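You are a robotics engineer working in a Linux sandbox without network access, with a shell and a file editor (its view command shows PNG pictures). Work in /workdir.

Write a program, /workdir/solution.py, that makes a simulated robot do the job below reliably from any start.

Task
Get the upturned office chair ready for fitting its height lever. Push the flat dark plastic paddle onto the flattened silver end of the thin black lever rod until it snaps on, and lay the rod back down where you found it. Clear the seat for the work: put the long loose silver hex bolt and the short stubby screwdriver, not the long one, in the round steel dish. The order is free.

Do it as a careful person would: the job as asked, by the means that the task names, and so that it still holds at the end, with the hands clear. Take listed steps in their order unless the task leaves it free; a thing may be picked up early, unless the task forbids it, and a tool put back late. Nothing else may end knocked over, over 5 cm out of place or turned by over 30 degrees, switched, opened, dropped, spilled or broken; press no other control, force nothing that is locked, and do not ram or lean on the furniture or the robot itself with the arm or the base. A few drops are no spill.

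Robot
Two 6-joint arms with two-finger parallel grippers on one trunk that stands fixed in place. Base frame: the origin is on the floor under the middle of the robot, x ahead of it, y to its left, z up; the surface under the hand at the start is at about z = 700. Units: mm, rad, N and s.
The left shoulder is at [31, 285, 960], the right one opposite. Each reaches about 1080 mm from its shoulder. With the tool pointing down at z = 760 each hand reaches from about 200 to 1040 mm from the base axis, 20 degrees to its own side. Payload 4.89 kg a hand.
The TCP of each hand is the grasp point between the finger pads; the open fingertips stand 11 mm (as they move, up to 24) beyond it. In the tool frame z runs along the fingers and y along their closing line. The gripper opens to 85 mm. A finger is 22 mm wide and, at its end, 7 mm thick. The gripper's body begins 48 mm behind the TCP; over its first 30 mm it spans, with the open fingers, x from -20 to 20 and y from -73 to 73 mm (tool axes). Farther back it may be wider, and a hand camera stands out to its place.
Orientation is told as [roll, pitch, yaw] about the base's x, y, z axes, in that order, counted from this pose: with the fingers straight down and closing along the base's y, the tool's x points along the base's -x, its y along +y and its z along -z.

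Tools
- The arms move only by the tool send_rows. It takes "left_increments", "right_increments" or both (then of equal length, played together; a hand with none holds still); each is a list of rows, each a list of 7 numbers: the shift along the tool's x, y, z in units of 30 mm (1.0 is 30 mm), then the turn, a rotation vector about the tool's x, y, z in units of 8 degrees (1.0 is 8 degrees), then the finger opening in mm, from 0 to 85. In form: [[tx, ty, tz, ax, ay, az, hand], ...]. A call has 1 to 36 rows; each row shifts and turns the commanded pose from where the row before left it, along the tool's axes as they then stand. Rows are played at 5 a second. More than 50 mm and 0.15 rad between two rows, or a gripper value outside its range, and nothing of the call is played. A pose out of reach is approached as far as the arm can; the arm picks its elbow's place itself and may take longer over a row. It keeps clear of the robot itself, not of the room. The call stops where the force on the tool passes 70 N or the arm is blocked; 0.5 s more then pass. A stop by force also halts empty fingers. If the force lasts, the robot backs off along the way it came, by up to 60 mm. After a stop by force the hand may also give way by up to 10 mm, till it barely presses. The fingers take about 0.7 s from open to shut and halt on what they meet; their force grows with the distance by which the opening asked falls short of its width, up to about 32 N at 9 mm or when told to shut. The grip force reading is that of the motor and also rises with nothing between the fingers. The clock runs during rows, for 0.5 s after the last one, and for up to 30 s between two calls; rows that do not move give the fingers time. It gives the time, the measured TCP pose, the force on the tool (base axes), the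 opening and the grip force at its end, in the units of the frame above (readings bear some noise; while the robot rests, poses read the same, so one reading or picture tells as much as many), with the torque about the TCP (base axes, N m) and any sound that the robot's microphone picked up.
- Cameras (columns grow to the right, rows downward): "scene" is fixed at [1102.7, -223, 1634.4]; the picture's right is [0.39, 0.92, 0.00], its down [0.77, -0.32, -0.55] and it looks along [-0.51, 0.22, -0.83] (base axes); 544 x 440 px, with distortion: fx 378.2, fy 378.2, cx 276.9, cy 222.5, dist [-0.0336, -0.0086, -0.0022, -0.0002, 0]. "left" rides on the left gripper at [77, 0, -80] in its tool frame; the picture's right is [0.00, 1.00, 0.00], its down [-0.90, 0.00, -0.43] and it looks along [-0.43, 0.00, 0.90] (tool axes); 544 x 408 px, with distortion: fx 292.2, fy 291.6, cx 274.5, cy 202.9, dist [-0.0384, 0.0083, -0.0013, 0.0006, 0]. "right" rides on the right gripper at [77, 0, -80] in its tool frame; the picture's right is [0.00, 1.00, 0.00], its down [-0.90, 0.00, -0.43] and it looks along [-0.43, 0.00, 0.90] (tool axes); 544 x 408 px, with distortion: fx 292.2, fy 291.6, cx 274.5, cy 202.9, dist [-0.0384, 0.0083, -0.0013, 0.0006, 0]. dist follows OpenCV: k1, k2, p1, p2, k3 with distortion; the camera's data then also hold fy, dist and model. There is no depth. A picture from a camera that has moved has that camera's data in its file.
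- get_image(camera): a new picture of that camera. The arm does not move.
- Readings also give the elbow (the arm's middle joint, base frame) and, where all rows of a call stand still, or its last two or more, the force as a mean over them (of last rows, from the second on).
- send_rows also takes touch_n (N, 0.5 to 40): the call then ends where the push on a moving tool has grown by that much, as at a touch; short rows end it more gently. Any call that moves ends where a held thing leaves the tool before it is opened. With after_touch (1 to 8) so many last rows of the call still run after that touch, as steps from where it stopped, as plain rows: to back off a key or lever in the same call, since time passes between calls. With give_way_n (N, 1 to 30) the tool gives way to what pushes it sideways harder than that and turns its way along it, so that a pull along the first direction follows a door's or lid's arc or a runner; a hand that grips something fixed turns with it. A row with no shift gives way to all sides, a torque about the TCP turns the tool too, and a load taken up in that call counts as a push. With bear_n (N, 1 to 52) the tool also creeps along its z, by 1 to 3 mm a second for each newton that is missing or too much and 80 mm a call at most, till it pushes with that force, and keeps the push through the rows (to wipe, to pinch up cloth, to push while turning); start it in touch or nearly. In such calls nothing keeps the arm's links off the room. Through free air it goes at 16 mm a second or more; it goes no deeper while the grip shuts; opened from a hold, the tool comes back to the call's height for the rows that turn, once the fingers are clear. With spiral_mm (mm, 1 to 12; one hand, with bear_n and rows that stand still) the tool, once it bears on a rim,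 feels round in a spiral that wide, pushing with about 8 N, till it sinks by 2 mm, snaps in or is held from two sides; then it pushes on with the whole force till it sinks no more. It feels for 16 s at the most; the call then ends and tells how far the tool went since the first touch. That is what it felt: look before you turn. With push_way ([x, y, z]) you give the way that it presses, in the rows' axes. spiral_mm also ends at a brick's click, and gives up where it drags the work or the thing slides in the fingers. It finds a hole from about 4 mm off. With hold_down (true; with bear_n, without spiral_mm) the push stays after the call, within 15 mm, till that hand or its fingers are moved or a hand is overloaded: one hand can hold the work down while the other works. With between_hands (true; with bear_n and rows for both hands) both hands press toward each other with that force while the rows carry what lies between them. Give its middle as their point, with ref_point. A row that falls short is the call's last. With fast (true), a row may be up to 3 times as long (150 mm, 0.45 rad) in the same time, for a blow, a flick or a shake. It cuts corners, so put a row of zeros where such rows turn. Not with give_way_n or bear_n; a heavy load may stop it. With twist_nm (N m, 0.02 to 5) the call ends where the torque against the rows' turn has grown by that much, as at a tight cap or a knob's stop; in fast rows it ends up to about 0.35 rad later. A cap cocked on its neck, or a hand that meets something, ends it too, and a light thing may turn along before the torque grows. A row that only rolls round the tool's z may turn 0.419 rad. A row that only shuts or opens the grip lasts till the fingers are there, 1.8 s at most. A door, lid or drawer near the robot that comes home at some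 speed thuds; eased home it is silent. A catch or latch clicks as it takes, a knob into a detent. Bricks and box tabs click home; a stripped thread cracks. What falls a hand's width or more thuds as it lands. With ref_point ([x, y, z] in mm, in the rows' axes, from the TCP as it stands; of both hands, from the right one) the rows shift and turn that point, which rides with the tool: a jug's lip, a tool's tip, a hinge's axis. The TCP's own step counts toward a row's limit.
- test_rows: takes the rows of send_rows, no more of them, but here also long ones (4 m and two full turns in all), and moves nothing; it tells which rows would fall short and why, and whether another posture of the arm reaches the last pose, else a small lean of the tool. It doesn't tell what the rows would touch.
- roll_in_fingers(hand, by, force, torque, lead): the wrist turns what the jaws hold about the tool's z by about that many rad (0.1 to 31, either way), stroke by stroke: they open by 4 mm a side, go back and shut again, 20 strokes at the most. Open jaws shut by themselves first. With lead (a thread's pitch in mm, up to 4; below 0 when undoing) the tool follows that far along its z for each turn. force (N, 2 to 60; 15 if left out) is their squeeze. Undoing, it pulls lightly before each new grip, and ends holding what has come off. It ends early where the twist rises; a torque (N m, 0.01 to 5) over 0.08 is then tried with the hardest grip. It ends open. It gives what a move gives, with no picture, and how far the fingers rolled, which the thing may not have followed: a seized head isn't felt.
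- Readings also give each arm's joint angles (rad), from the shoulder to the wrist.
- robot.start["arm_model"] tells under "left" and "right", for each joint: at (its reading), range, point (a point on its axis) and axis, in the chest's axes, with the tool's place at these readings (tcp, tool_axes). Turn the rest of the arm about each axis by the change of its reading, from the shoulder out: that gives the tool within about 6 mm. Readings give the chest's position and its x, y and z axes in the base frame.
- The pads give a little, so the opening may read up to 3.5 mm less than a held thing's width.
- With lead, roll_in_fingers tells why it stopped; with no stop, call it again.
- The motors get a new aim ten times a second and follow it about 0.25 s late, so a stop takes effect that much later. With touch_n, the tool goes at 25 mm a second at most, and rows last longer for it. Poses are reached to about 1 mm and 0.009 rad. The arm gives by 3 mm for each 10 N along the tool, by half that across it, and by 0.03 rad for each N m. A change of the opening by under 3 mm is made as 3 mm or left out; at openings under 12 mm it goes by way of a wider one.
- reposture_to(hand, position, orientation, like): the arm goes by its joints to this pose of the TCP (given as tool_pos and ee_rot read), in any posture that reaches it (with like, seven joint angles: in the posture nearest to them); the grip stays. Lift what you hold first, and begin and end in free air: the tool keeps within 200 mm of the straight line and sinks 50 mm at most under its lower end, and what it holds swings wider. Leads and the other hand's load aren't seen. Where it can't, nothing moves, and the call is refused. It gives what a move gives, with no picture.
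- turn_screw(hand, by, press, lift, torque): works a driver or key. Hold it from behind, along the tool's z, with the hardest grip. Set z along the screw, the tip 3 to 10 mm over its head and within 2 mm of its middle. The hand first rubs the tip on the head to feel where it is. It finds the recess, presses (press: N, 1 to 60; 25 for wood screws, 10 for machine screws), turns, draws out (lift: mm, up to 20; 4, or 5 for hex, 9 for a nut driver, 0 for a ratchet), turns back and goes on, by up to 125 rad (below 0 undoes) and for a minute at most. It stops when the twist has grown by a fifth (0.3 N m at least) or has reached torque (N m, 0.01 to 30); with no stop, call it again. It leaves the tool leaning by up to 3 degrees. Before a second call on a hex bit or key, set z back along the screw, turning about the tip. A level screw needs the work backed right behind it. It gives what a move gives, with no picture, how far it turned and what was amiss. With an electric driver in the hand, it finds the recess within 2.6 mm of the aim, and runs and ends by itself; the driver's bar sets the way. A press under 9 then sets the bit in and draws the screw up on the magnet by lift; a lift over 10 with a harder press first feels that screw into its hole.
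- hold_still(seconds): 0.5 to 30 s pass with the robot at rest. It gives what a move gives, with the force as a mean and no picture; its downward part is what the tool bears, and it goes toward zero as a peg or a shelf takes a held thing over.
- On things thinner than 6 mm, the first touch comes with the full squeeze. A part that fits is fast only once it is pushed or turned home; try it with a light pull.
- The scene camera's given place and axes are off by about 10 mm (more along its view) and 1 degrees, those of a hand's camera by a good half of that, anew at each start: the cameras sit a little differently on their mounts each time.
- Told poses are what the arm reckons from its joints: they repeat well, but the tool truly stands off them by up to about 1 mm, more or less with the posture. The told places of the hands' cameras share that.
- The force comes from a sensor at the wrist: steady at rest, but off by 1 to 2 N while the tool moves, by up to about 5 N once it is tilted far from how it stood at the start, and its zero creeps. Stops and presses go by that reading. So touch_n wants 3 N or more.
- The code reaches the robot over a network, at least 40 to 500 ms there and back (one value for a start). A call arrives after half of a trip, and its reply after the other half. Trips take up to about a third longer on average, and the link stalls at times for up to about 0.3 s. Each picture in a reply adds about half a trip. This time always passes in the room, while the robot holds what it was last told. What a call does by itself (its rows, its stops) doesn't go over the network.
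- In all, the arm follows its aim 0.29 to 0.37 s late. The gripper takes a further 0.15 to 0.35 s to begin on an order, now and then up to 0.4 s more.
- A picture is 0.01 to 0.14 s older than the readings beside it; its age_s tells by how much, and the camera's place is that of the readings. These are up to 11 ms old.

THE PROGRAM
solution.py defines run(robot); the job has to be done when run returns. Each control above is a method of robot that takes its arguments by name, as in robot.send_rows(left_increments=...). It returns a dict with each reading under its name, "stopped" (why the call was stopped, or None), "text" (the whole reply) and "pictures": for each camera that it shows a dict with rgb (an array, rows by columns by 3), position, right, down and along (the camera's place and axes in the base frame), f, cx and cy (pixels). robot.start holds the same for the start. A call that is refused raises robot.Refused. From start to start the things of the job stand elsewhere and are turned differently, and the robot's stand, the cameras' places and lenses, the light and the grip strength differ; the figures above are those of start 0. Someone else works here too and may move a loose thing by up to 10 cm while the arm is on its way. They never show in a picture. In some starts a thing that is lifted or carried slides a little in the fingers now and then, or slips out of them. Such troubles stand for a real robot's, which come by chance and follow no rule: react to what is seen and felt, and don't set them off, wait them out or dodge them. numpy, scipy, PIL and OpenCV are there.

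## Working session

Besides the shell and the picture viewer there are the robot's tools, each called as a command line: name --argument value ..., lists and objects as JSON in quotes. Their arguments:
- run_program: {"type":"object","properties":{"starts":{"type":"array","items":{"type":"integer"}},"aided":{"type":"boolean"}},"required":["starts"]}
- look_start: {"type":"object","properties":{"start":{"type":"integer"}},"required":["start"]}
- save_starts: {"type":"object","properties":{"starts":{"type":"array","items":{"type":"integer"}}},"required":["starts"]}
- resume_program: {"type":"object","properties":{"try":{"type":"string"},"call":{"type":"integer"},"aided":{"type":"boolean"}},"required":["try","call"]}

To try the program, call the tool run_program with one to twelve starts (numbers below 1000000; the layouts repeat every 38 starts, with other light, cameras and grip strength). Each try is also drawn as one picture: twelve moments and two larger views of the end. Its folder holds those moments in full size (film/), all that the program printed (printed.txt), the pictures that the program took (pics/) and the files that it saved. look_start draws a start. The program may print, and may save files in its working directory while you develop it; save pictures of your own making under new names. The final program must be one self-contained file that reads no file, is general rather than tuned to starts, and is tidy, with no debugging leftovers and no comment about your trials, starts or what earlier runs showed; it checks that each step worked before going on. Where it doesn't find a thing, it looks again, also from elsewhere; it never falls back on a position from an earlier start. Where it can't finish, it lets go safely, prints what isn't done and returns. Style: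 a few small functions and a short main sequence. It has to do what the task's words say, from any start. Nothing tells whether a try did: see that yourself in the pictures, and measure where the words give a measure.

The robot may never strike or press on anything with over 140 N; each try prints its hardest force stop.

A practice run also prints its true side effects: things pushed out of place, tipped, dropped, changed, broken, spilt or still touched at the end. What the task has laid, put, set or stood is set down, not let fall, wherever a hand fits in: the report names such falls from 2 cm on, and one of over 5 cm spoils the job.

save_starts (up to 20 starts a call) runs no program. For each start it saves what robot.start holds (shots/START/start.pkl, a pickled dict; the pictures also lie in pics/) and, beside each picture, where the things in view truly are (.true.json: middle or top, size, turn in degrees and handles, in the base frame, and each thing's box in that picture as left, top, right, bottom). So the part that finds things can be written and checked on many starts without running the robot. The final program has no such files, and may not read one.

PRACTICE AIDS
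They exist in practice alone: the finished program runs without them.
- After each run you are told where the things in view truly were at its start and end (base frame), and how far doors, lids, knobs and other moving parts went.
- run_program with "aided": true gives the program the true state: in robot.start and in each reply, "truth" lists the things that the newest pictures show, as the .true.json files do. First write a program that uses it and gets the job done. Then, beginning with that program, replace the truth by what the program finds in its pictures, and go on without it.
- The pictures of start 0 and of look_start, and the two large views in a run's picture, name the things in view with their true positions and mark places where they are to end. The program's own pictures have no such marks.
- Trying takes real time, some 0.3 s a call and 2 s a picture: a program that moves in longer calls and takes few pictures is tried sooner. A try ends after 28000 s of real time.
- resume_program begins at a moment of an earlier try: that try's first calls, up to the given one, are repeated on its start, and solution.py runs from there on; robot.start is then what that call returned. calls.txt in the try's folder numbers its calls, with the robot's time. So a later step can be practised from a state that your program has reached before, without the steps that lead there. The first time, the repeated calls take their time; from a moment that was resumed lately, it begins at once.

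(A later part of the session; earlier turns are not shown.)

```bash
cd /workdir && cat src/h_task.py
```

```text
# ---------------------------------------------------------------- clearing the seat

OVER_DISH = 42.     # how far above the dish's floor a thing clears the rim


def berth(body, grasp):
    """The best tool pose for setting a gripped thing down in the dish, or None."""
    dish, arm = body.room.things['dish'], body.arms[grasp.hand]
    yaws, easing, along, across = grid(range(-180, 180, 15), (0, .3, .6, 1), (-10, 0, 10), (0, -16, 16, -32, 32))
    slope = np.cross(grasp.axes[:, 2], -UP)
    frames = turn('z', yaws) @ Rotation.from_rotvec(np.outer(easing, slope)).as_matrix() @ grasp.axes
    balls = carried(np.r_[grasp.load, finger_balls(grasp.hold.width)], np.zeros((len(yaws), 3)), frames)
    middle = frames @ (([0, 0, grasp.hold.up] - grasp.tcp) @ grasp.axes)
    tcps = dish.point + np.einsum('nij,nj->ni', turn('z', yaws), np.c_[along, across, 0 * yaws]) - middle
    tcps[:, 2] = DISH_FLOOR - (balls[..., 2] - balls[..., 3]).min(1)
    drop = tcps[:, 2] + middle[:, 2] - DISH_FLOOR - grasp.hold.up
    room = np.minimum.reduce([body.clearance(grasp.hand, arm.postures(tcps + up * UP, frames), grasp.hold.width + 14,
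                                             grasp.load, alone=True, give=GIVE, ignore=grasp.name)
                              for up in (0, 25, OVER_DISH)])
    empty = all(dish.apart(body.room.things.get(name, (0, 0))) > 70 for name in FOR_THE_DISH)
    costs = (tightness(room) + np.where(drop < 13, 3 * np.maximum(drop, 0), np.inf)
             + empty * 0.8 * (32 - np.abs(across)) + 0.3 * effort(body.posture(grasp.hand), arm.postures(tcps, frames)))
    best = np.argmin(costs)
    return (tcps[best], frames[best]) if np.isfinite(costs[best]) else None


def find_dish(body):
    """Where the dish stands now. What lies in it moves with it."""
    things = body.room.things
    before, dish = things.get('dish'), find(body, 'dish')
    for name, place in things.items():
        if before and place.z == DISH_FLOOR:
            things[name] = place._replace(x=place.x + dish.x - before.x, y=place.y + dish.y - before.y)
    return dish


def grasp_for_dish(body, name):
    """The best grasp with which a thing can be set in the dish. One that no hand can take is drawn out."""
    for grasp in grasps(body, name, body.room.things[name])[:60]:
        if berth(body, grasp):
            return grasp
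    if not nudge(body, name):
        rake_in(body, name)
    raise Trouble(f'the {name} lay where no hand could take it')


def carry_to_dish(body, grasp):
    """Take a thing to the dish and set it down there."""
    name, hand, confirmed = grasp.name, grasp.hand, False
    pick_up(body, grasp)
    for _ in range(4):
        dish, pose = body.room.things['dish'], berth(body, grasp)
        if pose is None or not body.reach_pose(hand, pose[0] + OVER_DISH * UP, pose[1]):
            raise Trouble(f'no clear way to the dish with the {name}')
        seen = sight(body.room, [body.look(hand)], 'dish', dish.point, 120)
        in_place = confirmed or (seen.score > 0.4 * LOOKS['dish'].sure and seen.apart(dish) < 10)
        if in_place and set_down(body, hand, pose[0]):
            return
        confirmed = find_dish(body).apart(dish) < 8
    raise Trouble(f'the {name} does not come to rest in the dish')


def into_dish(body, name):
    """See to it that a loose thing lies in the dish. One that has fallen into it is set down again."""
    find_dish(body)
    if find(body, name).z != DISH_FLOOR or name not in body.laid:
        carry_to_dish(body, grasp_for_dish(body, name))
        if find(body, name).z != DISH_FLOOR:
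            raise Trouble(f'the {name} is not in the dish')


# ---------------------------------------------------------------- fitting the paddle

ROD_TIP = np.array([-136., 0., 2.6])        # on the rod as it lies, sloping down to its blade
ROD_SLOPE = 2.3
MOUTH = np.array([38.5, 0., 7.])            # of the paddle's socket
SOCKET = 41.                                # how deep the blade goes in
WAITING = -25.                              # the depth at which the paddle waits before the tip
PUSHES = (20., 21., 23., 26.)


def fitting_pose(grasp, site, depth=0.):
    """A hand's pose with the rod level and its tip at the site, or with the paddle pushed so deep onto it."""
    if grasp.name == 'rod':
        level = turn('y', ROD_SLOPE)
        tcp, axes = level @ (grasp.tcp - ROD_TIP), level @ grasp.axes
    else:
        tcp, axes = grasp.tcp - MOUTH + [depth, 0, 0], grasp.axes
    return site.world(tcp), turn('z', site.yaw) @ axes


def fitting_sites(home):
    """Places for the rod's tip above the clutter and near the rod's own place, with their costs."""
    along, across, up, swing = grid((30, 70), (-60, 0, 60), (45, 70), (0, -20, 20, -45, 45, -70, 70))
    sites = [Place(*point, home.yaw + yaw) for point, yaw in zip(home.world(np.c_[along, across, up]), swing)]
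    return sites, 0.05 * (along + across) + 0.3 * (up + np.abs(swing))


def stances(body, grasp, poses, load=NO_LOAD):
    """The balls of an arm at these tool poses, and the room that it has there with what it holds."""
    postures = body.arms[grasp.hand].postures(*map(np.array, zip(*poses)))
    links, own, _ = body.balls(grasp.hand, postures, grasp.hold.opening, load)
    room = body.clearance(grasp.hand, postures, grasp.hold.opening, grasp.load, alone=True, ignore=grasp.name)
    return np.concatenate([links, own], 1), room


def plan_fitting(body, rod, paddle):
    """A grasp for the rod, one for the paddle, and a site over the bench at which both arms have room."""
    sites, site_costs = fitting_sites(body.found.get('rod', rod))
    holders, pushers = [], []
    for grasp in grasps(body, 'rod', rod, range(-30, 31, 10), [0], [0]):
        poses = [fitting_pose(grasp, site) for site in sites]
        grasp = grasp._replace(cost=grasp.cost + 60 * abs(grasp.axes[0, 2]))    # a slanting grip bears less push
        holders.append((grasp, *stances(body, grasp, poses), stances(body, grasp, poses, grasp.load)[0]))
    for grasp in grasps(body, 'paddle', paddle, range(-30, 31, 10), [0], [0]):
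        tcp, axes = grasp.tool(paddle)
        pushing, room = stances(body, grasp, [fitting_pose(grasp, site, SOCKET) for site in sites])
        room = np.minimum(room, stances(body, grasp, [fitting_pose(grasp, site, WAITING) for site in sites])[1])
        picking = stances(body, grasp, [(tcp - back * axes[:, 2], axes) for back in (0, grasp.hover)])[0]
        pushers.append((grasp, pushing, room, np.concatenate(picking)))
    best, plan = np.inf, None
    for (first, holding, room, loaded), (second, pushing, other_room, picking) in itertools.product(holders, pushers):
        costs = first.cost + second.cost + site_costs + tightness(np.minimum(room, other_room))
        if first.hand != second.hand and costs.min() < best:
            costs += tightness(np.minimum(between(holding, pushing), between(loaded, picking)) - 15)
            if costs.min() < best:
                best, plan = costs.min(), (first, second, sites[costs.argmin()])
    if plan is None:
        raise Trouble('there is no room to fit the paddle')
    return plan


def depth_on_blade(rod, paddle):
    """How deep the blade sits in the paddle as they lie; None if they lie apart."""
    depth, aside, _ = rod.local(paddle.world(MOUTH)) - ROD_TIP
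    return depth if 5 < depth < SOCKET + 10 and abs(aside) < 8 and abs(wrap(paddle.yaw - rod.yaw)) < 12 else None


def bring(body, grasp, site):
    """Pick up the rod or the paddle and hold it ready at the site."""
    pick_up(body, grasp)
    require(body, grasp, body.reach_pose(grasp.hand, *fitting_pose(grasp, site, WAITING)), 'cannot be brought there')


def insertion(body, hand):
    """How far the mouth of the paddle in this hand stands past the rod's tip, aside of it and above it."""
    (paddle, axes), (rod, rod_axes) = held_frame(body, hand), held_frame(body, other(hand))
    return (paddle + axes @ MOUTH - rod - rod_axes @ ROD_TIP) @ axes


def advance(body, hand, ahead, aside=0., up=0., **options):
    """Shift the paddle along its own axes."""
    body.slide(hand, body.aim[hand][0] + held_frame(body, hand)[1] @ [ahead, aside, up], **options)


def feel_round(body, hand):
    """Search in a spiral for the way on, where the blade has caught on the socket's rim."""
    advance(body, hand, -2)
    body.play(hand, *([part] * 10 for part in body.aim[hand]),
              bear_n=14., spiral_mm=4, push_way=body.held[hand].axes[0].tolist())
    body.aim = body.poses()


def push_home(body, hand, start):
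    """Feel the paddle onto the blade from a depth on, and push it home; tell whether it was heard to snap."""
    advance(body, hand, *[start, 0, 0] - insertion(body, hand), step=6., touch_n=TOUCH)
    advance(body, hand, SOCKET + 12 - start, step=1.8, touch_n=TOUCH / 1.5)
    for push in PUSHES:
        depth, *aside = insertion(body, hand)
        missed = np.hypot(*aside) > 11 or depth > SOCKET + 10 or (push > PUSHES[0] and depth < 8)
        if 'snap' in body.now['text'] or missed or not all(map(body.bears, HANDS)):
            break
        if depth < SOCKET - 10:
            feel_round(body, hand)
        else:
            advance(body, hand, push + 2, step=1.5, touch_n=push)
    return 'snap' in body.now['text']


def holds_fast(body, hand):
    """Ease off the push, then try the joint with a light pull."""
    way = held_frame(body, hand)[1][:, 0]
    for _ in range(20):
        advance(body, hand, -1.2)
        if 'pop' in body.now['text']:
            return False
        if (np.array(body.now[hand + '_force']) - body.now[other(hand) + '_force']) @ way / 2 > 4:
            advance(body, hand, 2.4)
            return True
    return False


def draw_off(body, hand):
    """Draw the paddle off the blade. If the rod has left its hand it may hang in the paddle, which then stays here."""
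    if body.bears(other(hand)):
        advance(body, hand, WAITING - insertion(body, hand)[0], step=3.)
    else:
        body.refuge[hand] = under_load(body, hand)


def fit_paddle(body):
    """Hold the rod in one hand and push the paddle onto it with the other; tell which hand keeps the lever."""
    rod, paddle = find(body, 'rod'), find(body, 'paddle')
    first, second, site = plan_fitting(body, rod, paddle)
    bring(body, first, site)
    if depth := depth_on_blade(rod, paddle):
        on_rod = Place(*site.world([depth, 0, 0] - MOUTH), site.yaw)
        hover(body, second, on_rod)
        grip(body, second, on_rod)
    else:
        bring(body, second, site)
    check_hold(body, first)
    body.refuge[first.hand] = under_load(body, first.hand)
    snapped = push_home(body, second.hand, depth or -8)
    if not holds_fast(body, second.hand):
        draw_off(body, second.hand)
        raise Trouble('the paddle did not go on')
    let_go(body, second.hand)
    del body.room.things['paddle']
    body.park(second.hand)
    if not (snapped or depth):
        raise Trouble('the paddle was not heard to snap on')
    body.held[first.hand] = first._replace(name='lever')
    return first.hand


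def take_home(body, lever, home):
    """Move the lever from where it lies to the rod's own place."""
    for grasp in grasps(body, 'lever', lever, rolls=[0], skews=[0]):
        there = body.arms[grasp.hand].postures(*grasp.tool(home))
        if body.clearance(grasp.hand, there, grasp.hold.opening, alone=True, give=GIVE, ignore='lever') > 0:
            pick_up(body, grasp)
            return lay(body, grasp.hand, home)
    raise Trouble('no hand can take the lever to its place')


def lies_at(place, home):
    return place.apart(home) < 10 and abs(wrap(place.yaw - home.yaw)) < 8


def make_lever(body):
    """See to it that the paddle is on the rod, and that the rod lies where it was found."""
    if 'lever' not in body.room.things:
        lay(body, fit_paddle(body), body.found['rod'])
    if not lies_at(lever := find(body, 'lever'), home := body.found['rod']):
        take_home(body, lever, home)
        if not lies_at(find(body, 'lever'), home):
            raise Trouble('the lever does not lie where the rod was found')


# ---------------------------------------------------------------- drawing out a thing that no hand can take

RAKE_EDGE = np.array([FITTED - 38.5, 0., 1.])       # the paddle's outer end, on the lever
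HANDY = 1000.                                       # how near to a shoulder a thing is easy to take
ALOFT = 70.                                         # how far above the ground a stroke begins and ends


def pulls(body, name, place, bearings=range(-180, 180, 15)):
    """The best few bearings and lengths by which to draw a thing nearer over free ground, with their costs."""
    bearings, lengths = grid(bearings, (40, 70, 100, 130))
    ways = turn('z', bearings)[:, :, 0]
    stages = [placed(SHAPES[name], place) + np.c_[ways * far[:, None], 0 * far][:, None]
              for far in (0 * lengths, lengths / 2, lengths, lengths + 35)]
    now, midway, there = (body.room.clearance(balls, give=GIVE, ignore=name) for balls in stages[:3])
    free = (body.room.levels(stages[3][..., :3]) == place.z).all(1) & (midway > np.minimum(now, 3))
    far = np.min([np.linalg.norm(stages[2][..., :3].mean(1) - arm.base, axis=1) for arm in body.arms.values()], 0)
    costs = np.maximum(far - HANDY, 0) + 0.1 * (lengths - midway) + np.where(free, 0, np.inf) + tightness(there - 8)
    best = np.argsort(costs)[:12]
    return bearings[best], lengths[best], costs[best]


def sweep(body, hand, name, tcp, axes, stroke, sink):
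    """Feel down to a pose, press on by so much or back off, and make the stroke that draws a thing along."""
    if not body.reach_pose(hand, tcp + ALOFT * UP, axes):
        raise Trouble(f'no clear way to the {name}')
    body.slide(hand, tcp - 12 * UP, step=1.5, touch_n=TOUCH / 2)
    body.slide(hand, body.aim[hand][0] - sink * UP)
    body.slide(hand, body.aim[hand][0] + stroke, step=4., touch_n=TOUCH + max(sink, 0))
    place = body.room.things[name]
    body.room.things[name] = Place(*place.point + stroke - 15 * unit(stroke), place.yaw)
    body.slide(hand, body.aim[hand][0] + ALOFT * UP - 10 * unit(stroke), step=8.)


def nudge(body, name):
    """Press the shut fingertips on a thing and draw it lengthwise into the open; False if no hand can do that."""
    place = body.room.things[name]
    bearings, lengths, pull_costs = pulls(body, name, place, place.yaw + np.array([-12, 12, 168, 192]))
    way = turn('z', bearings[0])[:, 0]
    spot, ahead, yaws, leans = grid(range(len(SHAPES[name])), (0, 3, 6), range(-180, 180, 15), (-6, -3, 0, 3, 6))
    balls, axes = placed(SHAPES[name], place)[spot.astype(int)], tool_axes(yaws, leans)
    tcps = balls[:, :3] + balls[:, 3:] * UP + np.outer(ahead, way) - finger_reach(0) * axes[:, :, 2]
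    room = [np.minimum.reduce([body.clearance(hand, body.arms[hand].postures(tcps + shift, axes), 0., NO_LOAD,
                                              alone=True, give=GIVE, ignore=name)
                               for shift in (ALOFT * UP, 0, lengths[0] * way)]) for hand in HANDS]
    costs = pull_costs[0] + tightness(np.array(room) + 2) + 2 * np.abs(leans) + 2 * ahead
    side, i = np.unravel_index(costs.argmin(), costs.shape)
    if np.isinf(costs[side, i]):
        return False
    body.set_fingers(HANDS[side], 0)
    sweep(body, HANDS[side], name, tcps[i], axes[i], lengths[0] * way, 5)
    return True


def plan_raking(body, name, place):
    """A grasp for the lever, the tool's pose with the paddle slanting down behind a thing, and the stroke."""
    choice, behind, dips = grid(range(12), (25, 35, 50, 65), (50, 60, 70, 80))
    bearings, lengths, pull_costs = (part[choice.astype(int)] for part in pulls(body, name, place))
    ways, slants = turn('z', bearings)[:, :, 0], turn('z', bearings) @ turn('y', -dips) @ turn('x', 180)
    edges = place.world([HOLDS[name][0].along, 0, 5]) - behind[:, None] * ways
    strokes = (lengths[:, None] + 15) * ways
    best, plan = np.inf, None
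    for grasp in grasps(body, 'lever', body.room.things['lever'], range(-60, 61, 15), [0], [0]):
        tcps, axes = edges + slants @ (grasp.tcp - RAKE_EDGE), slants @ grasp.axes
        room = np.minimum.reduce([body.clearance(grasp.hand, body.arms[grasp.hand].postures(tcps + shift, axes),
                                                 grasp.hold.width, grasp.load, alone=True, give=GIVE, ignore=ignore)
                                  for shift, ignore in ((ALOFT * UP, 'lever'), (0, 'lever'), (strokes, name))])
        costs = grasp.cost + pull_costs + tightness(room) + 0.2 * behind + 2 * (80 - dips)
        if costs[i := costs.argmin()] < best:
            best, plan = costs[i], (grasp, tcps[i], axes[i], strokes[i])
    if plan is None:
        raise Stuck(f'the {name} lies out of reach')
    return plan


def rake_in(body, name):
    """Draw a thing nearer with the finished lever, and lay the lever back."""
    make_lever(body)
    grasp, *course = plan_raking(body, name, find(body, name))
    pick_up(body, grasp)
    sweep(body, grasp.hand, name, *course, -3.5)
    lay(body, grasp.hand, body.found['rod'])


# ---------------------------------------------------------------- the job

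TRIES = 10


def empty_hand(body, hand):
    """Lay a hand's load down at its refuge, or beside that, or else on whatever is under it; open the fingers."""
    for aside in (0, -60, 60):
        if body.bears(hand):
            refuge = body.refuge[hand]
            with contextlib.suppress(Trouble):
                lay(body, hand, Place(*refuge.world([0, aside, 0]), refuge.yaw))
    if body.bears(hand):
        body.slide(hand, np.r_[body.pose(hand)[0][:2], BENCH], step=3., touch_n=TOUCH)
    if body.opening[hand] < 85:
        let_go(body, hand)


def recover(body):
    """After a mishap: let things come to rest, and empty the hands, the one that bears the rod last."""
    body.call('hold_still', seconds=1.)
    for hand in sorted(HANDS, key=lambda hand: body.bears(hand) and 1 + (body.held[hand].name == 'rod')):
        empty_hand(body, hand)


def attempt(body, step, *arguments):
    """Try a step once; tell what went wrong, if anything."""
    try:
        step(body, *arguments)
    except Trouble as trouble:
        print(f'Trouble: {trouble}.')
        with contextlib.suppress(Trouble):
            recover(body)
        return trouble
    return None


def persist(body, step, *arguments):
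    """Try a step until it works; tell whether it did."""
    dead_ends = 0
    for _ in range(TRIES):
        trouble = attempt(body, step, *arguments)
        dead_ends += isinstance(trouble, Stuck)
        if trouble is None or dead_ends > 1:
            break
    return trouble is None


def run(robot):
    body = Body(robot)
    jobs = {'the bolt in the dish': (into_dish, 'bolt'), 'the stubby screwdriver in the dish': (into_dish, 'stubby'),
            'the paddle on the rod, and the rod in its place': (make_lever,)}
    undone = list(jobs)
    if persist(body, survey):
        for _ in range(2):
            undone = [job for job in jobs if not persist(body, *jobs[job])]
    for hand in HANDS:
        attempt(body, Body.park, hand)
    print('Not done: ' + '; '.join(undone) if undone else 'Done.')
```

```bash
cd /workdir && cat dev/ps.sh dev/lg.sh; dev/ps.sh 049; cat dev/debug.py
```

```text
#!/bin/bash
# ps.sh prefix: troubles and pushes of each start of a run
for d in /workdir/runs/$1_start*; do r=$(basename $d); echo "${r#*start}: $(dev/lg.sh $r 'PRINT|RAKE|SWEEP|Trace|^ ins|^pushed|^fast|heard: (snap|pop|thud|crack)' 400 | sed -E 's/.*heard: (\w+).*/<\1>/; s/^ ins \[ ?/[/; s/PRINT (Trouble: )?//; s/^pushed (.).*/p\1/; s/^fast (.).*/f\1/; s/did not arrive.*left the tool.*/lost it/' | cut -c1-70 | tr '\n' ' ')"; done
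#!/bin/bash
# lg.sh run [grep pattern]: compact log
sed -e 's/stopped in row/@row/' -e "s/{'touch_n': \([0-9.]*\)}/T\1/" -e 's/  */ /g' -e 's/\.0\([],]\)/\1/g' /workdir/runs/$1/log.txt | grep -E "${2:-.}" | cut -c1-${3:-230}
101: [-23.3 -1. 1. ] [40.8 -0.5 0.6] <snap> [43.4 0.3 1.3] pT fT Done. 
105: [-24.7 -0.2 -0.9] [-0.9 -0.2 0.8] [14.5 3.2 5.1] [39.1 0.9 6.3] <snap> [40.6 0.7 6.8] pT fT Done. 
133: the bolt does not sit between the fingers. [-23.8 -1.3 -1.1] [42. -0.8 -0.7] <snap> [43.7 -0.5 0.7] pT fT Done. 
136: [-25.1 -0.7 1.1] [40.9 -0.3 0. ] <snap> [42.4 0.2 0.3] pT fT Done. 
139: [-23.9 -0.4 0.8] [16.1 1.1 -0.2] [40.9 -0.3 0.9] <snap> [49.2 0.2 1.2] pT fT Done. 
146: [-25.1 -0.6 0.3] [16. 0.5 0.4] [41.3 -0.8 4.2] <snap> [49. -0.5 4.6] pT fT Done. 
149: [-22.8 -0.5 -0. ] [52.6 0.5 -2.7] pF fF [29. -0.2 -1.7] the paddle did not go on. [-26.3 -1.1 0.5] [0.5 0.8 0.3] [42.2 -0.3 1.6] <snap> [53. 0.1 -2.2] pT fT Done. 
150: [-24.9 -0.4 -1.3] [15.5 0.3 -0.4] [40.4 -0.2 3.5] <snap> [50.7 -0.4 7.1] pT fT Done. 
159: [-24.1 -1. 0.1] [41.5 -0.1 -0.3] <snap> [42.9 0.5 0.7] pT fT Done. 
171: the bolt does not sit between the fingers. [-23.8 -1.5 -0.1] [41.9 -0.1 -0.3] <snap> [43.1 0.3 0.5] pT fT Done. 
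173: the bolt has slipped out of the fingers. [-26.3 -0.3 0.3] [14.3 0.7 0.1] [39. -1.1 2.9] <snap> [47. -0.7 3.1] pT fT Done. 
175: [-24.6 1.3 0.3] [40.8 0.2 1. ] <snap> [42.2 0.6 1.9] pT fT Done. 


import time as _time, pickle as _pickle, traceback as _tb
_run = run
_NAMES = {'bolt': 'hex bolt', 'stubby': 'stubby screwdriver', 'dish': 'steel parts dish', 'rod': 'height lever rod', 'paddle': 'lever paddle', 'lever': 'height lever rod'}
def run(robot):
    np.set_printoptions(precision=1, suppress=True, linewidth=200)
    out = open('log.txt', 'w'); G = globals(); S = {'truth': {}, 'n': 0, 'body': None}; views = []
    def log(*a): out.write(' '.join(map(str, a)) + '\n'); out.flush()
    def P(p): return 'None' if p is None else f'({p.x:.1f},{p.y:.1f},{p.z:.0f} y{p.yaw:.1f} s{p.score:.2f})'
    def T(n):
        t = S['truth'].get(_NAMES.get(n)); return '' if t is None else f"true {t['centre']} y{t.get('yaw')} tilt{t.get('tilt')}"
    class Spy:
        start = robot.start; Refused = robot.Refused
        def __getattr__(s, k):
            def f(**kw):
                r = getattr(robot, k)(**kw); S['n'] += 1
                if 'truth' in r and k == 'get_image': S['truth'] = {t['name']: t for t in r['truth']}
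                if k == 'send_rows':
                    h = 'left' if 'left_increments' in kw else 'right'
                    extra = [l for l in r['text'].split('\n') if l and not l.startswith(('left_', 'right_', 'left joints', 'right joints', 'chest', 'time', 'truth'))]
                    opts = {a: b for a, b in kw.items() if 'incr' not in a and a != 'push_way'}
                    if extra or r['stopped'] or 'bear_n' in opts or kw[h + '_increments'][-1][6] == 0:
                        log(f"   #{S['n']} t{r['time']:.0f} {h} {len(kw[h + '_increments'])}r", opts or '', np.array(r[h + '_tool_pos']), 'F', np.array(r[h + '_force']), 'gap', r[h + '_finger_gap'], r[h + '_grip_force'], ' '.join(extra).replace('the force on the tool changed by as much as was asked; the commanded pose now lies on the row\'s line, as far along as the tool got', 'TOUCH').replace('; the commanded pose is now the measured one', '')[:300])
                return r
            return f
    def wrapf(name, before=None, after=None):
        f = G[name]
        def g(*a, **k):
            if before: before(*a, **k)
            r = f(*a, **k)
            if after: after(r, *a, **k)
            return r
        G[name] = g
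    def keep(r, room, vs, name, centre, radius, *a):
        log(f"  #{S['n']} sight {name} r{radius}", P(r), T(name))
        for i, view in enumerate(vs[::-1]): views.append((S['n'] - i, name, view.picture, view.eye, view.axes, view.blockers, tuple(r), S['truth'].get(_NAMES[name])))
    def init(body, *a): S['body'] = body
    def inhand(body, *a):
        if 'truth' not in robot.start: return
        for h in HANDS:
            g = body.held[h]
            if g:
                for cam in (h, 'scene'):
                    body.robot.get_image(camera=cam); t = S['truth'].get(_NAMES[g.name])
                    if t:
                        tcp, ax = body.pose(h); R = ax @ g.axes.T
                        mid = {'bolt': 8.5, 'stubby': 16, 'rod': 8, 'lever': 8, 'paddle': 7}[g.name]
                        log('   inhand', g.name, (np.array(t['centre']) - tcp) @ R + g.tcp - [0, 0, mid], 'dyaw', round(wrap(t['yaw'] + 90 * (g.name in ('rod', 'lever', 'paddle')) - np.degrees(np.arctan2(R[1, 0], R[0, 0]))), 1), 'tilt', t.get('tilt')); break
    wrapf('sight', after=keep)
    def sl(r, view, name, place):
        log(f"  #{S['n']} still {name}", r, T(name)); views.append((S['n'], name, view.picture, view.eye, view.axes, view.blockers, tuple(place), S['truth'].get(_NAMES[name])))
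    wrapf('still_lies', after=sl)
    wrapf('plan_fitting', after=lambda r, body, rod, paddle: log('plan', r[0].hand, np.r_[rod.local(r[2].point), r[2].yaw - rod.yaw], 'depth', depth_on_blade(rod, paddle)))
    wrapf('survey', init, lambda r, body: log('chair', P(body.room.chair), 'mounts', body.mount['left'][:3], body.mount['right'][:3]))
    wrapf('survey', after=lambda r, body: _pickle.dump((body.room.bench.points[body.room.bench.vertices], body.room.span.points[body.room.span.vertices]), open('hull.pkl', 'wb')))
    wrapf('pick_up', lambda body, g: log(f"#{S['n']} PICK {g.name} {g.hand} tilt{np.degrees(np.arccos(-g.axes[2,2])):.0f} roll{np.degrees(np.arcsin(g.axes[2,1])):.0f} sk{g.skew} {tuple(g.hold)} hv{g.hover} c{g.cost:.0f}"))
    wrapf('set_down', lambda body, hand, tcp: (log(f"#{S['n']} SET", tcp), inhand(body)))
    wrapf('insertion', after=lambda r, *a: log('   ins', r))
    wrapf('push_home', lambda body, h, d: (log(f"#{S['n']} PUSH", P(under_load(body, other(h)))), inhand(body)), lambda r, *a: log('pushed', r))
    wrapf('holds_fast', after=lambda r, *a: log('fast', r))
    wrapf('plan_raking', after=lambda r, body, name, place: log(f"#{S['n']} RAKE", name, P(place), r[0].hand, r[0].hold.along, r[1], r[3]))
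    wrapf('sweep', lambda body, hand, name, tcp, axes, stroke, rise: log(f"#{S['n']} SWEEP", hand, name, tcp, axes[:, 2] * 10, stroke, rise), lambda r, body, *a: log('swept', body.now['left_force'], body.now['right_force']))
    wrapf('recover', lambda body: log(f"#{S['n']} RECOVER"))
    G['print'] = lambda *a: log('PRINT', *a)
    try: _run(Spy())
    except Exception: log(_tb.format_exc()); raise
    finally:
        log('cpu', round(_time.process_time())); _pickle.dump(views, open('views.pkl', 'wb'))
```

```bash
cd /workdir && cat src/e_body.py src/g_grasp.py
```

```text
# ---------------------------------------------------------------- moving the hands

CAMERA = np.array([77., 0., -80.])      # in the tool frame
NO_LOAD = np.zeros((0, 4))
STRETCHED = 0.3                         # the least bend of an elbow
EMPTY = 1.5                             # fingers closer than this hold nothing
CLUTTER = BENCH + 35                    # small things on the bench stay below this height


def other(hand):
    return HANDS[hand == 'left']


def tool_axes(yaw, lean=0.):
    """Fingers down, then leaning away from the camera's side; at no yaw the camera is toward the robot."""
    return turn('z', yaw) @ turn('y', -np.asarray(lean, float)) @ DOWN


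def effort(a, b):
    """How many rows of a move lie between postures."""
    change = np.abs(b - a)
    return np.maximum(np.linalg.norm(change[..., :3], axis=-1) / 32,
                      (np.linalg.norm(change[..., 3:6], axis=-1) * 1.2 + change[..., 6]) / 0.12)


def spread_along(corners, density=1.):
    """Postures at even steps along straight lines, without the first."""
    return np.concatenate([np.linspace(a, b, int(effort(a, b) * density) + 2)[1:]
                           for a, b in zip(corners, corners[1:])])


class Body:
    """The robot, with what it holds and what it knows of the room."""

    def __init__(self, robot):
        self.robot, self.now, self.room = robot, robot.start, Room()
        self.arms = {hand: Arm(hand, robot.start) for hand in HANDS}
        self.aim = self.poses()                         # where each hand has been told to be
        self.opening = {hand: 85. for hand in HANDS}
        self.held = {hand: None for hand in HANDS}      # the grasp on what each hand holds
        self.refuge = {}                                # where each hand lays its load down after a mishap
        self.found = {}                                 # where things were first picked up
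        self.misses = Counter()                         # grasps that failed, by thing
        self.laid = set()                               # the things that were set down, not dropped
        self.mount = {hand: np.zeros(6) for hand in HANDS}
        self.random = np.random.default_rng(0)

    def pose(self, hand):
        axes = Rotation.from_euler('xyz', self.now[hand + '_ee_rot']).as_matrix() @ DOWN
        return np.array(self.now[hand + '_tool_pos'], float), axes

    def poses(self):
        return {hand: self.pose(hand) for hand in HANDS}

    def posture(self, hand):
        return self.arms[hand].postures(*self.pose(hand))[0]

    def gap(self, hand):
        return self.now[hand + '_finger_gap']

    def bears(self, hand):
        return bool(self.held[hand]) and self.gap(hand) > EMPTY

    def balls(self, hand, postures, gap=None, load=None):
        """The links' balls, the balls of the palm, the fingers and their load, and the elbow's bend."""
        axes, links, bend = self.arms[hand].unfold(postures)
        fingers = finger_balls(self.gap(hand) if gap is None else gap)
        if load is None:
            load = self.held[hand].load if self.held[hand] else NO_LOAD
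        own = np.concatenate([PALM_BALLS, fingers, load])
        return links, carried(own, postures[:, :3], axes), bend

    def clearance(self, hand, postures, gap=None, load=None, alone=False, floor=BENCH, **fingers):
        """How much room the arm has in each posture; below zero where it would touch or cannot reach."""
        links, own, bend = self.balls(hand, postures, gap, load)
        palm, rest = np.split(own, [len(PALM_BALLS)], 1)
        gaps = [self.room.clearance(links[:, 6:], floor) - 4, self.room.clearance(palm, floor) - 4,
                self.room.clearance(rest, floor, **fingers), between(own, links[:, :15]) - 10,
                np.where(bend > STRETCHED, 1000., -1000.)]
        if not alone:
            neighbour = np.concatenate(self.balls(other(hand), self.posture(other(hand))[None])[:2], 1)[0]
            gaps.append(between(np.concatenate([links, own], 1), neighbour) - 15)
        return np.minimum.reduce(gaps)

    def call(self, tool, **arguments):
        try:
            self.now = getattr(self.robot, tool)(**arguments)
        except self.robot.Refused as refusal:
            self.aim = self.poses()
            raise Trouble(f'the robot refused a call: {refusal}') from refusal
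        for hand in HANDS:
            if np.linalg.norm(self.aim[hand][0] - self.pose(hand)[0]) > 2.5:
                self.aim[hand] = self.pose(hand)
        return self.now

    def rows(self, hand, tcps, axes, step=45.):
        """Rows that lead the tool through these poses, each with the pose at which it ends."""
        rows, (before, stance) = [], self.aim[hand]
        for tcp, frame in zip(tcps, axes):
            spin = Rotation.from_matrix(stance.T @ frame).as_rotvec()
            count = int(max(np.linalg.norm(tcp - before) / step, np.linalg.norm(spin) / 0.14)) + 1
            shift, small_turn = (tcp - before) / count, Rotation.from_rotvec(spin / count).as_matrix()
            for _ in range(count):
                row = np.r_[shift @ stance / 30, np.degrees(spin / count) / 8, self.opening[hand]]
                before, stance = before + shift, stance @ small_turn
                rows.append((row.tolist(), (before, stance)))
        return rows

    def play(self, hand, tcps, axes, step=45., **options):
        """Send the tool through these poses; tell why it stopped, if it did."""
        rows = self.rows(hand, tcps, axes, step)
        for first in range(0, len(rows), 36):
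            batch, poses = zip(*rows[first:first + 36])
            self.aim[hand] = poses[-1]
            reply = self.call('send_rows', **{hand + '_increments': list(batch)}, **options)
            if reply['stopped'] or 'out of reach' in reply['text']:
                self.aim = self.poses()
                return reply['stopped'] or 'out of reach'
        return None

    def slide(self, hand, tcp, axes=None, step=15., **options):
        """Move the tool in a straight line; tell why it stopped, if it did."""
        return self.play(hand, [tcp], [self.aim[hand][1] if axes is None else axes], step, **options)

    def set_fingers(self, hand, opening):
        self.opening[hand] = float(opening)
        self.play(hand, *([part] * 3 for part in self.aim[hand]))

    def route(self, hand, goal):
        """The corners of a clear way to a posture, or None."""
        start = self.posture(hand)
        own = self.balls(hand, np.array([start, goal]))[1]
        needed = min(12, *self.clearance(hand, np.array([start, goal])) - 2)
        floor = min(CLUTTER, np.min(own[..., 2] - own[..., 3]) - needed - 8)

        def is_clear(corners):
            return all(self.clearance(hand, spread_along(corners, density), floor=floor).min() >= max(needed, -30)
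                       for density in (0.25, 1.5))

        if is_clear([start, goal]):
            return [start, goal]
        for boldness in (1, 1.5, 2):
            shares = np.sort(self.random.uniform(-0.3, 1.3, (600, 2, 1)), 1).clip(0, 1)
            aside = self.random.uniform([-260, -200, -60, -.5, -.5, 0, -.6], [60, 200, 200, .5, .5, 0, .6], (600, 2, 7))
            aside[:300, 1] = aside[:300, 0]
            vias = start + shares * (goal - start) + self.random.uniform(0.1, boldness, (600, 1, 1)) * aside
            vias = vias[self.clearance(hand, vias.reshape(-1, 7), floor=floor).reshape(-1, 2).min(1) > needed]
            lengths = effort(start, vias[:, 0]) + effort(vias[:, 0], vias[:, 1]) + effort(vias[:, 1], goal)
            for pair in vias[np.argsort(lengths)[:120]]:
                if is_clear([start, *pair, goal]):
                    return [start, *pair, goal]
        return None

    def go(self, hand, goal, corners=None):
        """Take the hand to a posture by a clear way."""
        corners = corners or self.route(hand, goal)
        if corners is None:
            raise Trouble(f'no clear way for the {hand} hand')
        path = spread_along(corners, 1.6 if self.held[hand] else 1)
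        stopped = self.play(hand, path[:, :3], self.arms[hand].unfold(path)[0])
        if stopped or np.linalg.norm(self.pose(hand)[0] - goal[:3]) > 8:
            raise Trouble(f'the {hand} hand did not arrive: {stopped}')

    def park(self, hand):
        """Draw the hand back to its own side, high above the bench."""
        arm = self.arms[hand]
        goal = arm.postures(arm.base + [320, -40 * arm.side, 220], DOWN)[0]
        if effort(self.posture(hand), goal) > 1:
            self.go(hand, goal)

    def look(self, camera):
        """A new picture, with the robot's own parts and the chair's uprights masked out."""
        picture = self.robot.get_image(camera=camera)['pictures'][camera]
        blockers = [self.room.screens()]
        for hand in HANDS:
            links, own, _ = self.balls(hand, self.posture(hand)[None])
            blockers += [links[0], own[0] + [0, 0, 0, 2]]
        return View(picture, self.mount.get(camera, np.zeros(6)), np.concatenate(blockers))

    def viewpoints(self, hand, target, distance, slant=0., bearing=None):
        """Postures that show the target from about this distance, slant and bearing, with their costs."""
        yaws, slants, ranges = grid(range(-180, 180, 15), range(-60, 61, 10), (distance, 0.8 * distance))
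        axes = tool_axes(yaws, slants - 18)
        gaze = tool_axes(yaws, slants)[:, :, 2]
        postures = self.arms[hand].postures(target - ranges[:, None] * gaze - axes @ CAMERA, axes)
        costs = np.abs(np.abs(slants) - slant) + 0.2 * (distance - ranges) + 0.4 * effort(self.posture(hand), postures)
        if bearing is not None:
            costs += 0.5 * np.abs(wrap(yaws - bearing))
        clear = self.clearance(hand, postures, floor=CLUTTER, alone=True) > 15
        if self.room.chair:
            rays = target - np.linspace(30, distance, 12)[:, None, None] * gaze
            costs += 3 * np.maximum(25 - off_chair(self.room.chair, rays, 0).min(0), 0)
        return postures[clear], costs[clear]

    def look_at(self, target, distance, hands=HANDS, **wishes):
        """Take a picture of a spot with the hand that gets the best view of it; None if neither can."""
        options = [(cost, hand, posture) for hand in hands
                   for posture, cost in zip(*self.viewpoints(hand, np.asarray(target, float), distance, **wishes))]
        for _, hand, posture in sorted(options, key=lambda option: option[0])[:6]:
            if self.reach(hand, posture):
                return self.look(hand)
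        return None

    def reach(self, hand, goal):
        """Go to a posture, having parked the other hand unless it holds something; False if no way leads there."""
        if not self.held[other(hand)]:
            self.park(other(hand))
        corners = self.route(hand, goal) if self.clearance(hand, goal[None])[0] > 0 else None
        if corners:
            self.go(hand, goal, corners)
        return bool(corners)

    def reach_pose(self, hand, tcp, axes):
        return self.reach(hand, self.arms[hand].postures(tcp, axes)[0])


# ---------------------------------------------------------------- picking up and setting down

Hold = namedtuple('Hold', 'along up width opening heading cost')
Hold.__doc__ = """Where on a thing the pads close, its width there, the opening that clears it, and the way across."""
HOLDS = {'bolt': [Hold(1, 6.7, 10, 28, 0, 0), Hold(-8, 7.3, 10, 28, 0, 8), Hold(11, 6, 10, 28, 0, 8),
                  Hold(1, 6.7, 10, 20, 0, 12), Hold(0, 6, 58, 76, 90, 30), Hold(0, 6, 58, 70, 90, 40)],
         'stubby': [Hold(-20, 15, 32, 52, 0, 0), Hold(-14, 15, 32, 43, 0, 12), Hold(27, 13, 5, 21, 0, 25),
                    Hold(35, 13, 5, 21, 0, 35)],
         'rod': [Hold(-20, 7.2, 8, 30, 0, 0)],
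         'paddle': [Hold(-12, 7, 46, 66, 0, 0)]}
HOLDS['lever'] = HOLDS['rod'] + [Hold(24, 9, 8, 30, 0, 15), Hold(85, 11.5, 8, 30, 0, 35)]
TIP_GAP = 1.5       # between the fingertips and the surface under them
TOUCH = 6.          # the push that counts as a touch
GIVE = 30.          # leaves the surface under the fingers out of their clearance


class Grasp(namedtuple('Grasp', 'name hand hold tcp axes skew hover cost')):
    """The tool's pose in a thing's own frame. The closing fingers turn the thing by skew."""

    def tool(self, place):
        """The tool's pose on the thing as it lies at a place."""
        pivot = np.array([self.hold.along, 0, 0])
        spin = turn('z', place.yaw + self.skew)
        return place.world(pivot) + (self.tcp - pivot) @ spin.T, spin @ self.axes

    @property
    def load(self):
        """The thing's balls in the tool frame."""
        balls = SHAPES[self.name]
        return np.c_[(balls[:, :3] - self.tcp) @ self.axes, balls[:, 3]]


def pad_poses(hold, flips, leans, rolls):
    """Tool poses in a thing's frame that set the pads as low as they can go, and how far they then reach past it."""
    axes = turn('z', hold.heading + flips) @ turn('x', rolls) @ tool_axes(0, leans)
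    slope = np.abs(axes[:, 2])
    aside = 7 * np.minimum(slope[:, 0] / 0.5, 1)
    contact = np.max([finger_reach(gap) - (hold.up - TIP_GAP - (11 - aside) * slope[:, 0] - (gap / 2 + 7) * slope[:, 1])
                      / slope[:, 2] for gap in (hold.width, hold.opening)], 0)
    pad = np.stack([-np.sign(axes[:, 2, 0]) * aside, 0 * aside, contact], -1)
    return [hold.along, 0, hold.up] - np.einsum('nij,nj->ni', axes, pad), axes, finger_reach(hold.width) - contact


def fouls(name, hold, tcps, axes):
    """Whether the shutting fingers would meet a thicker part of a thing first."""
    return (between(carried(finger_balls(hold.width), tcps, axes), SHAPES[name]) < -2.6) & (hold.heading == 0)


def tightness(clearance):
    """The cost of having only this much room."""
    return np.where(clearance > 0, 4 * np.maximum(14 - clearance, 0), np.inf)


def grasps(body, name, place, leans=range(-70, 71, 5), rolls=range(-30, 31, 10), skews=range(-48, 49, 12)):
    """The ways to take a thing that lies at a place, best first."""
    found = []
    for hand, hold, skew in itertools.product(HANDS, HOLDS[name], skews):
        if hold.heading and skew:
            continue
        hold = hold._replace(opening=hold.opening + 0.3 * abs(skew),
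                             cost=hold.cost + body.random.uniform(0, 12 * body.misses[name]))
        flips, lean, roll = grid((0, 180), leans, rolls)
        tcps, axes, depth = pad_poses(hold, flips, lean, roll)
        points, frames = Grasp(name, hand, hold, tcps, axes, skew, 0, 0).tool(place)
        postures = body.arms[hand].postures(points, frames)
        in_reach = body.arms[hand].unfold(postures)[2] > STRETCHED
        usable = np.flatnonzero(in_reach & (depth > 2) & ~fouls(name, hold, tcps, axes))

        def room(back, up=0):
            moved = body.arms[hand].postures((points - back * frames[:, :, 2] + up * UP)[usable], frames[usable])
            return body.clearance(hand, moved, hold.opening, NO_LOAD, alone=True, give=GIVE, ignore=name)

        if len(usable):
            near = np.minimum.reduce([room(0), room(0, 25), room(20), room(45)])
            hovers = np.where(np.minimum(room(70), room(90)) > 10, 90, 45)
            costs = (0.4 * np.abs(lean) + np.abs(roll) + 6 * np.maximum(0.7 * hold.up - depth, 0)
                     + 0.15 * effort(body.posture(hand), postures))[usable]
            turning = abs(skew) * (0.6 + abs(skew) / 80) * np.sqrt(hold.width / 10)
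            crossing = 0.04 * max(place.y * body.arms[hand].side, 0)
            costs += hold.cost + turning + crossing + tightness(near) + 0.1 * (90 - hovers)
            found += [Grasp(name, hand, hold, tcps[i], axes[i], skew, back, cost)
                      for i, back, cost in zip(usable, hovers, costs) if np.isfinite(cost)]
    return sorted(found, key=lambda grasp: grasp.cost)


def require(body, grasp, condition, complaint):
    """Give a grasp up, and count it as missed, unless the condition holds."""
    if not condition:
        body.misses[grasp.name] += 1
        raise Trouble(f'the {grasp.name} {complaint}')


def check_hold(body, grasp):
    """The fingers must stand as far apart as the thing, held as meant, keeps them."""
    require(body, grasp, -3.5 < body.gap(grasp.hand) - grasp.hold.width < 2.5, 'does not sit between the fingers')


def still_lies(view, name, place):
    """False if a view from well above does not show a thing at its place."""
    seen = search([view], name, place.point, 6, 1.5, place.yaw + np.linspace(-6, 6, 5))
    share = view.shows(place.world(SHAPES[name][:, :3]))
    return seen.score >= 0.75 * share * LOOKS[name].sure or unit(view.eye - place.point)[2] < 0.7


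def hover(body, grasp, place):
    """Bring the open hand before a thing."""
    tcp, axes = grasp.tool(place)
    require(body, grasp, body.reach_pose(grasp.hand, tcp - grasp.hover * axes[:, 2], axes), 'is out of reach')


def grip(body, grasp, place):
    """From the hover, feel the fingers down round a thing and shut them."""
    hand, (tcp, axes) = grasp.hand, grasp.tool(place)
    body.set_fingers(hand, grasp.hold.opening)
    if body.slide(hand, tcp - 20 * axes[:, 2], axes, touch_n=TOUCH) or body.slide(hand, tcp, step=2.5, touch_n=TOUCH):
        require(body, grasp, np.linalg.norm(body.pose(hand)[0] - tcp) < 4, 'does not let the fingers by')
        body.slide(hand, body.pose(hand)[0] + TIP_GAP * UP)
    body.set_fingers(hand, 0)
    check_hold(body, grasp)
    body.held[hand], body.refuge[hand] = grasp, body.room.things.pop(grasp.name)
    body.laid.discard(grasp.name)


def pick_up(body, grasp):
    """Hover over a thing, see that it still lies there, grip it and lift it."""
    name, hand, place = grasp.name, grasp.hand, body.room.things[grasp.name]
    hover(body, grasp, place)
    require(body, grasp, body.misses[name] > 1 or still_lies(body.look(hand), name, place), 'has moved')
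    grip(body, grasp, place)
    body.found.setdefault(name, place)
    body.slide(hand, body.aim[hand][0] + 20 * UP, step=6.)
    check_hold(body, grasp)


def held_frame(body, hand):
    """The middle and the axes of what a hand holds."""
    grasp, (tcp, axes) = body.held[hand], body.pose(hand)
    return tcp - axes @ grasp.axes.T @ grasp.tcp, axes @ grasp.axes.T


def under_load(body, hand):
    """The place that lies under what a hand holds."""
    middle, axes = held_frame(body, hand)
    return Place(*middle[:2], float(body.room.levels(middle)), np.degrees(np.arctan2(axes[1, 0], axes[0, 0])))


def let_go(body, hand):
    """Open the fingers a little, draw them back the way they point, and open them wide."""
    grasp, (tcp, axes) = body.held[hand], body.pose(hand)
    if grasp:
        body.room.things[grasp.name], body.held[hand] = under_load(body, hand), None
    body.set_fingers(hand, min(max(body.gap(hand) + 14, body.opening[hand]), 85))
    ways = np.array([-70 * axes[:, 2], 70 * UP, -45 * axes[:, 2], 45 * UP, 25 * UP])
    steps = (tcp + np.multiply.outer(ways, [0.3, 0.6, 1]).swapaxes(1, 2)).reshape(-1, 3)
    postures = body.arms[hand].postures(steps, np.tile(axes, (len(steps), 1, 1)))
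    room = body.clearance(hand, postures, give=GIVE, ignore=grasp and grasp.name).reshape(-1, 3).min(1)
    body.slide(hand, tcp + ways[np.argmax(np.minimum(room, 6))], step=8.)
    if body.clearance(hand, body.posture(hand)[None], 85.)[0] > 3:
        body.set_fingers(hand, 85)


def set_down(body, hand, tcp):
    """Lower what the hand holds and let go where it touches; if that is not at about this pose, lift it again."""
    start = body.aim[hand][0]
    touched = (body.slide(hand, tcp + 14 * UP, step=5., touch_n=TOUCH)
               or body.slide(hand, tcp - 22 * UP, step=1.5, touch_n=TOUCH / 1.5))
    if not body.bears(hand):
        raise Trouble(f'the {body.held[hand].name} has slipped out of the fingers')
    if not touched or body.pose(hand)[0][2] > tcp[2] + 20:
        body.slide(hand, start, step=8.)
        return False
    body.slide(hand, body.pose(hand)[0] + 0.8 * UP)
    body.laid.add(body.held[hand].name)
    let_go(body, hand)
    return True


def lay(body, hand, place):
    """Lay what the hand holds at a place that is free."""
    name, (tcp, axes) = body.held[hand].name, body.held[hand].tool(place)
    free = body.room.levels(place.point) == place.z and body.room.clearance(placed(SHAPES[name], place), give=GIVE) > 0
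    if not (free and body.reach_pose(hand, tcp + 22 * UP, axes) and set_down(body, hand, tcp)):
        raise Trouble(f'the {name} cannot be laid down there')
```

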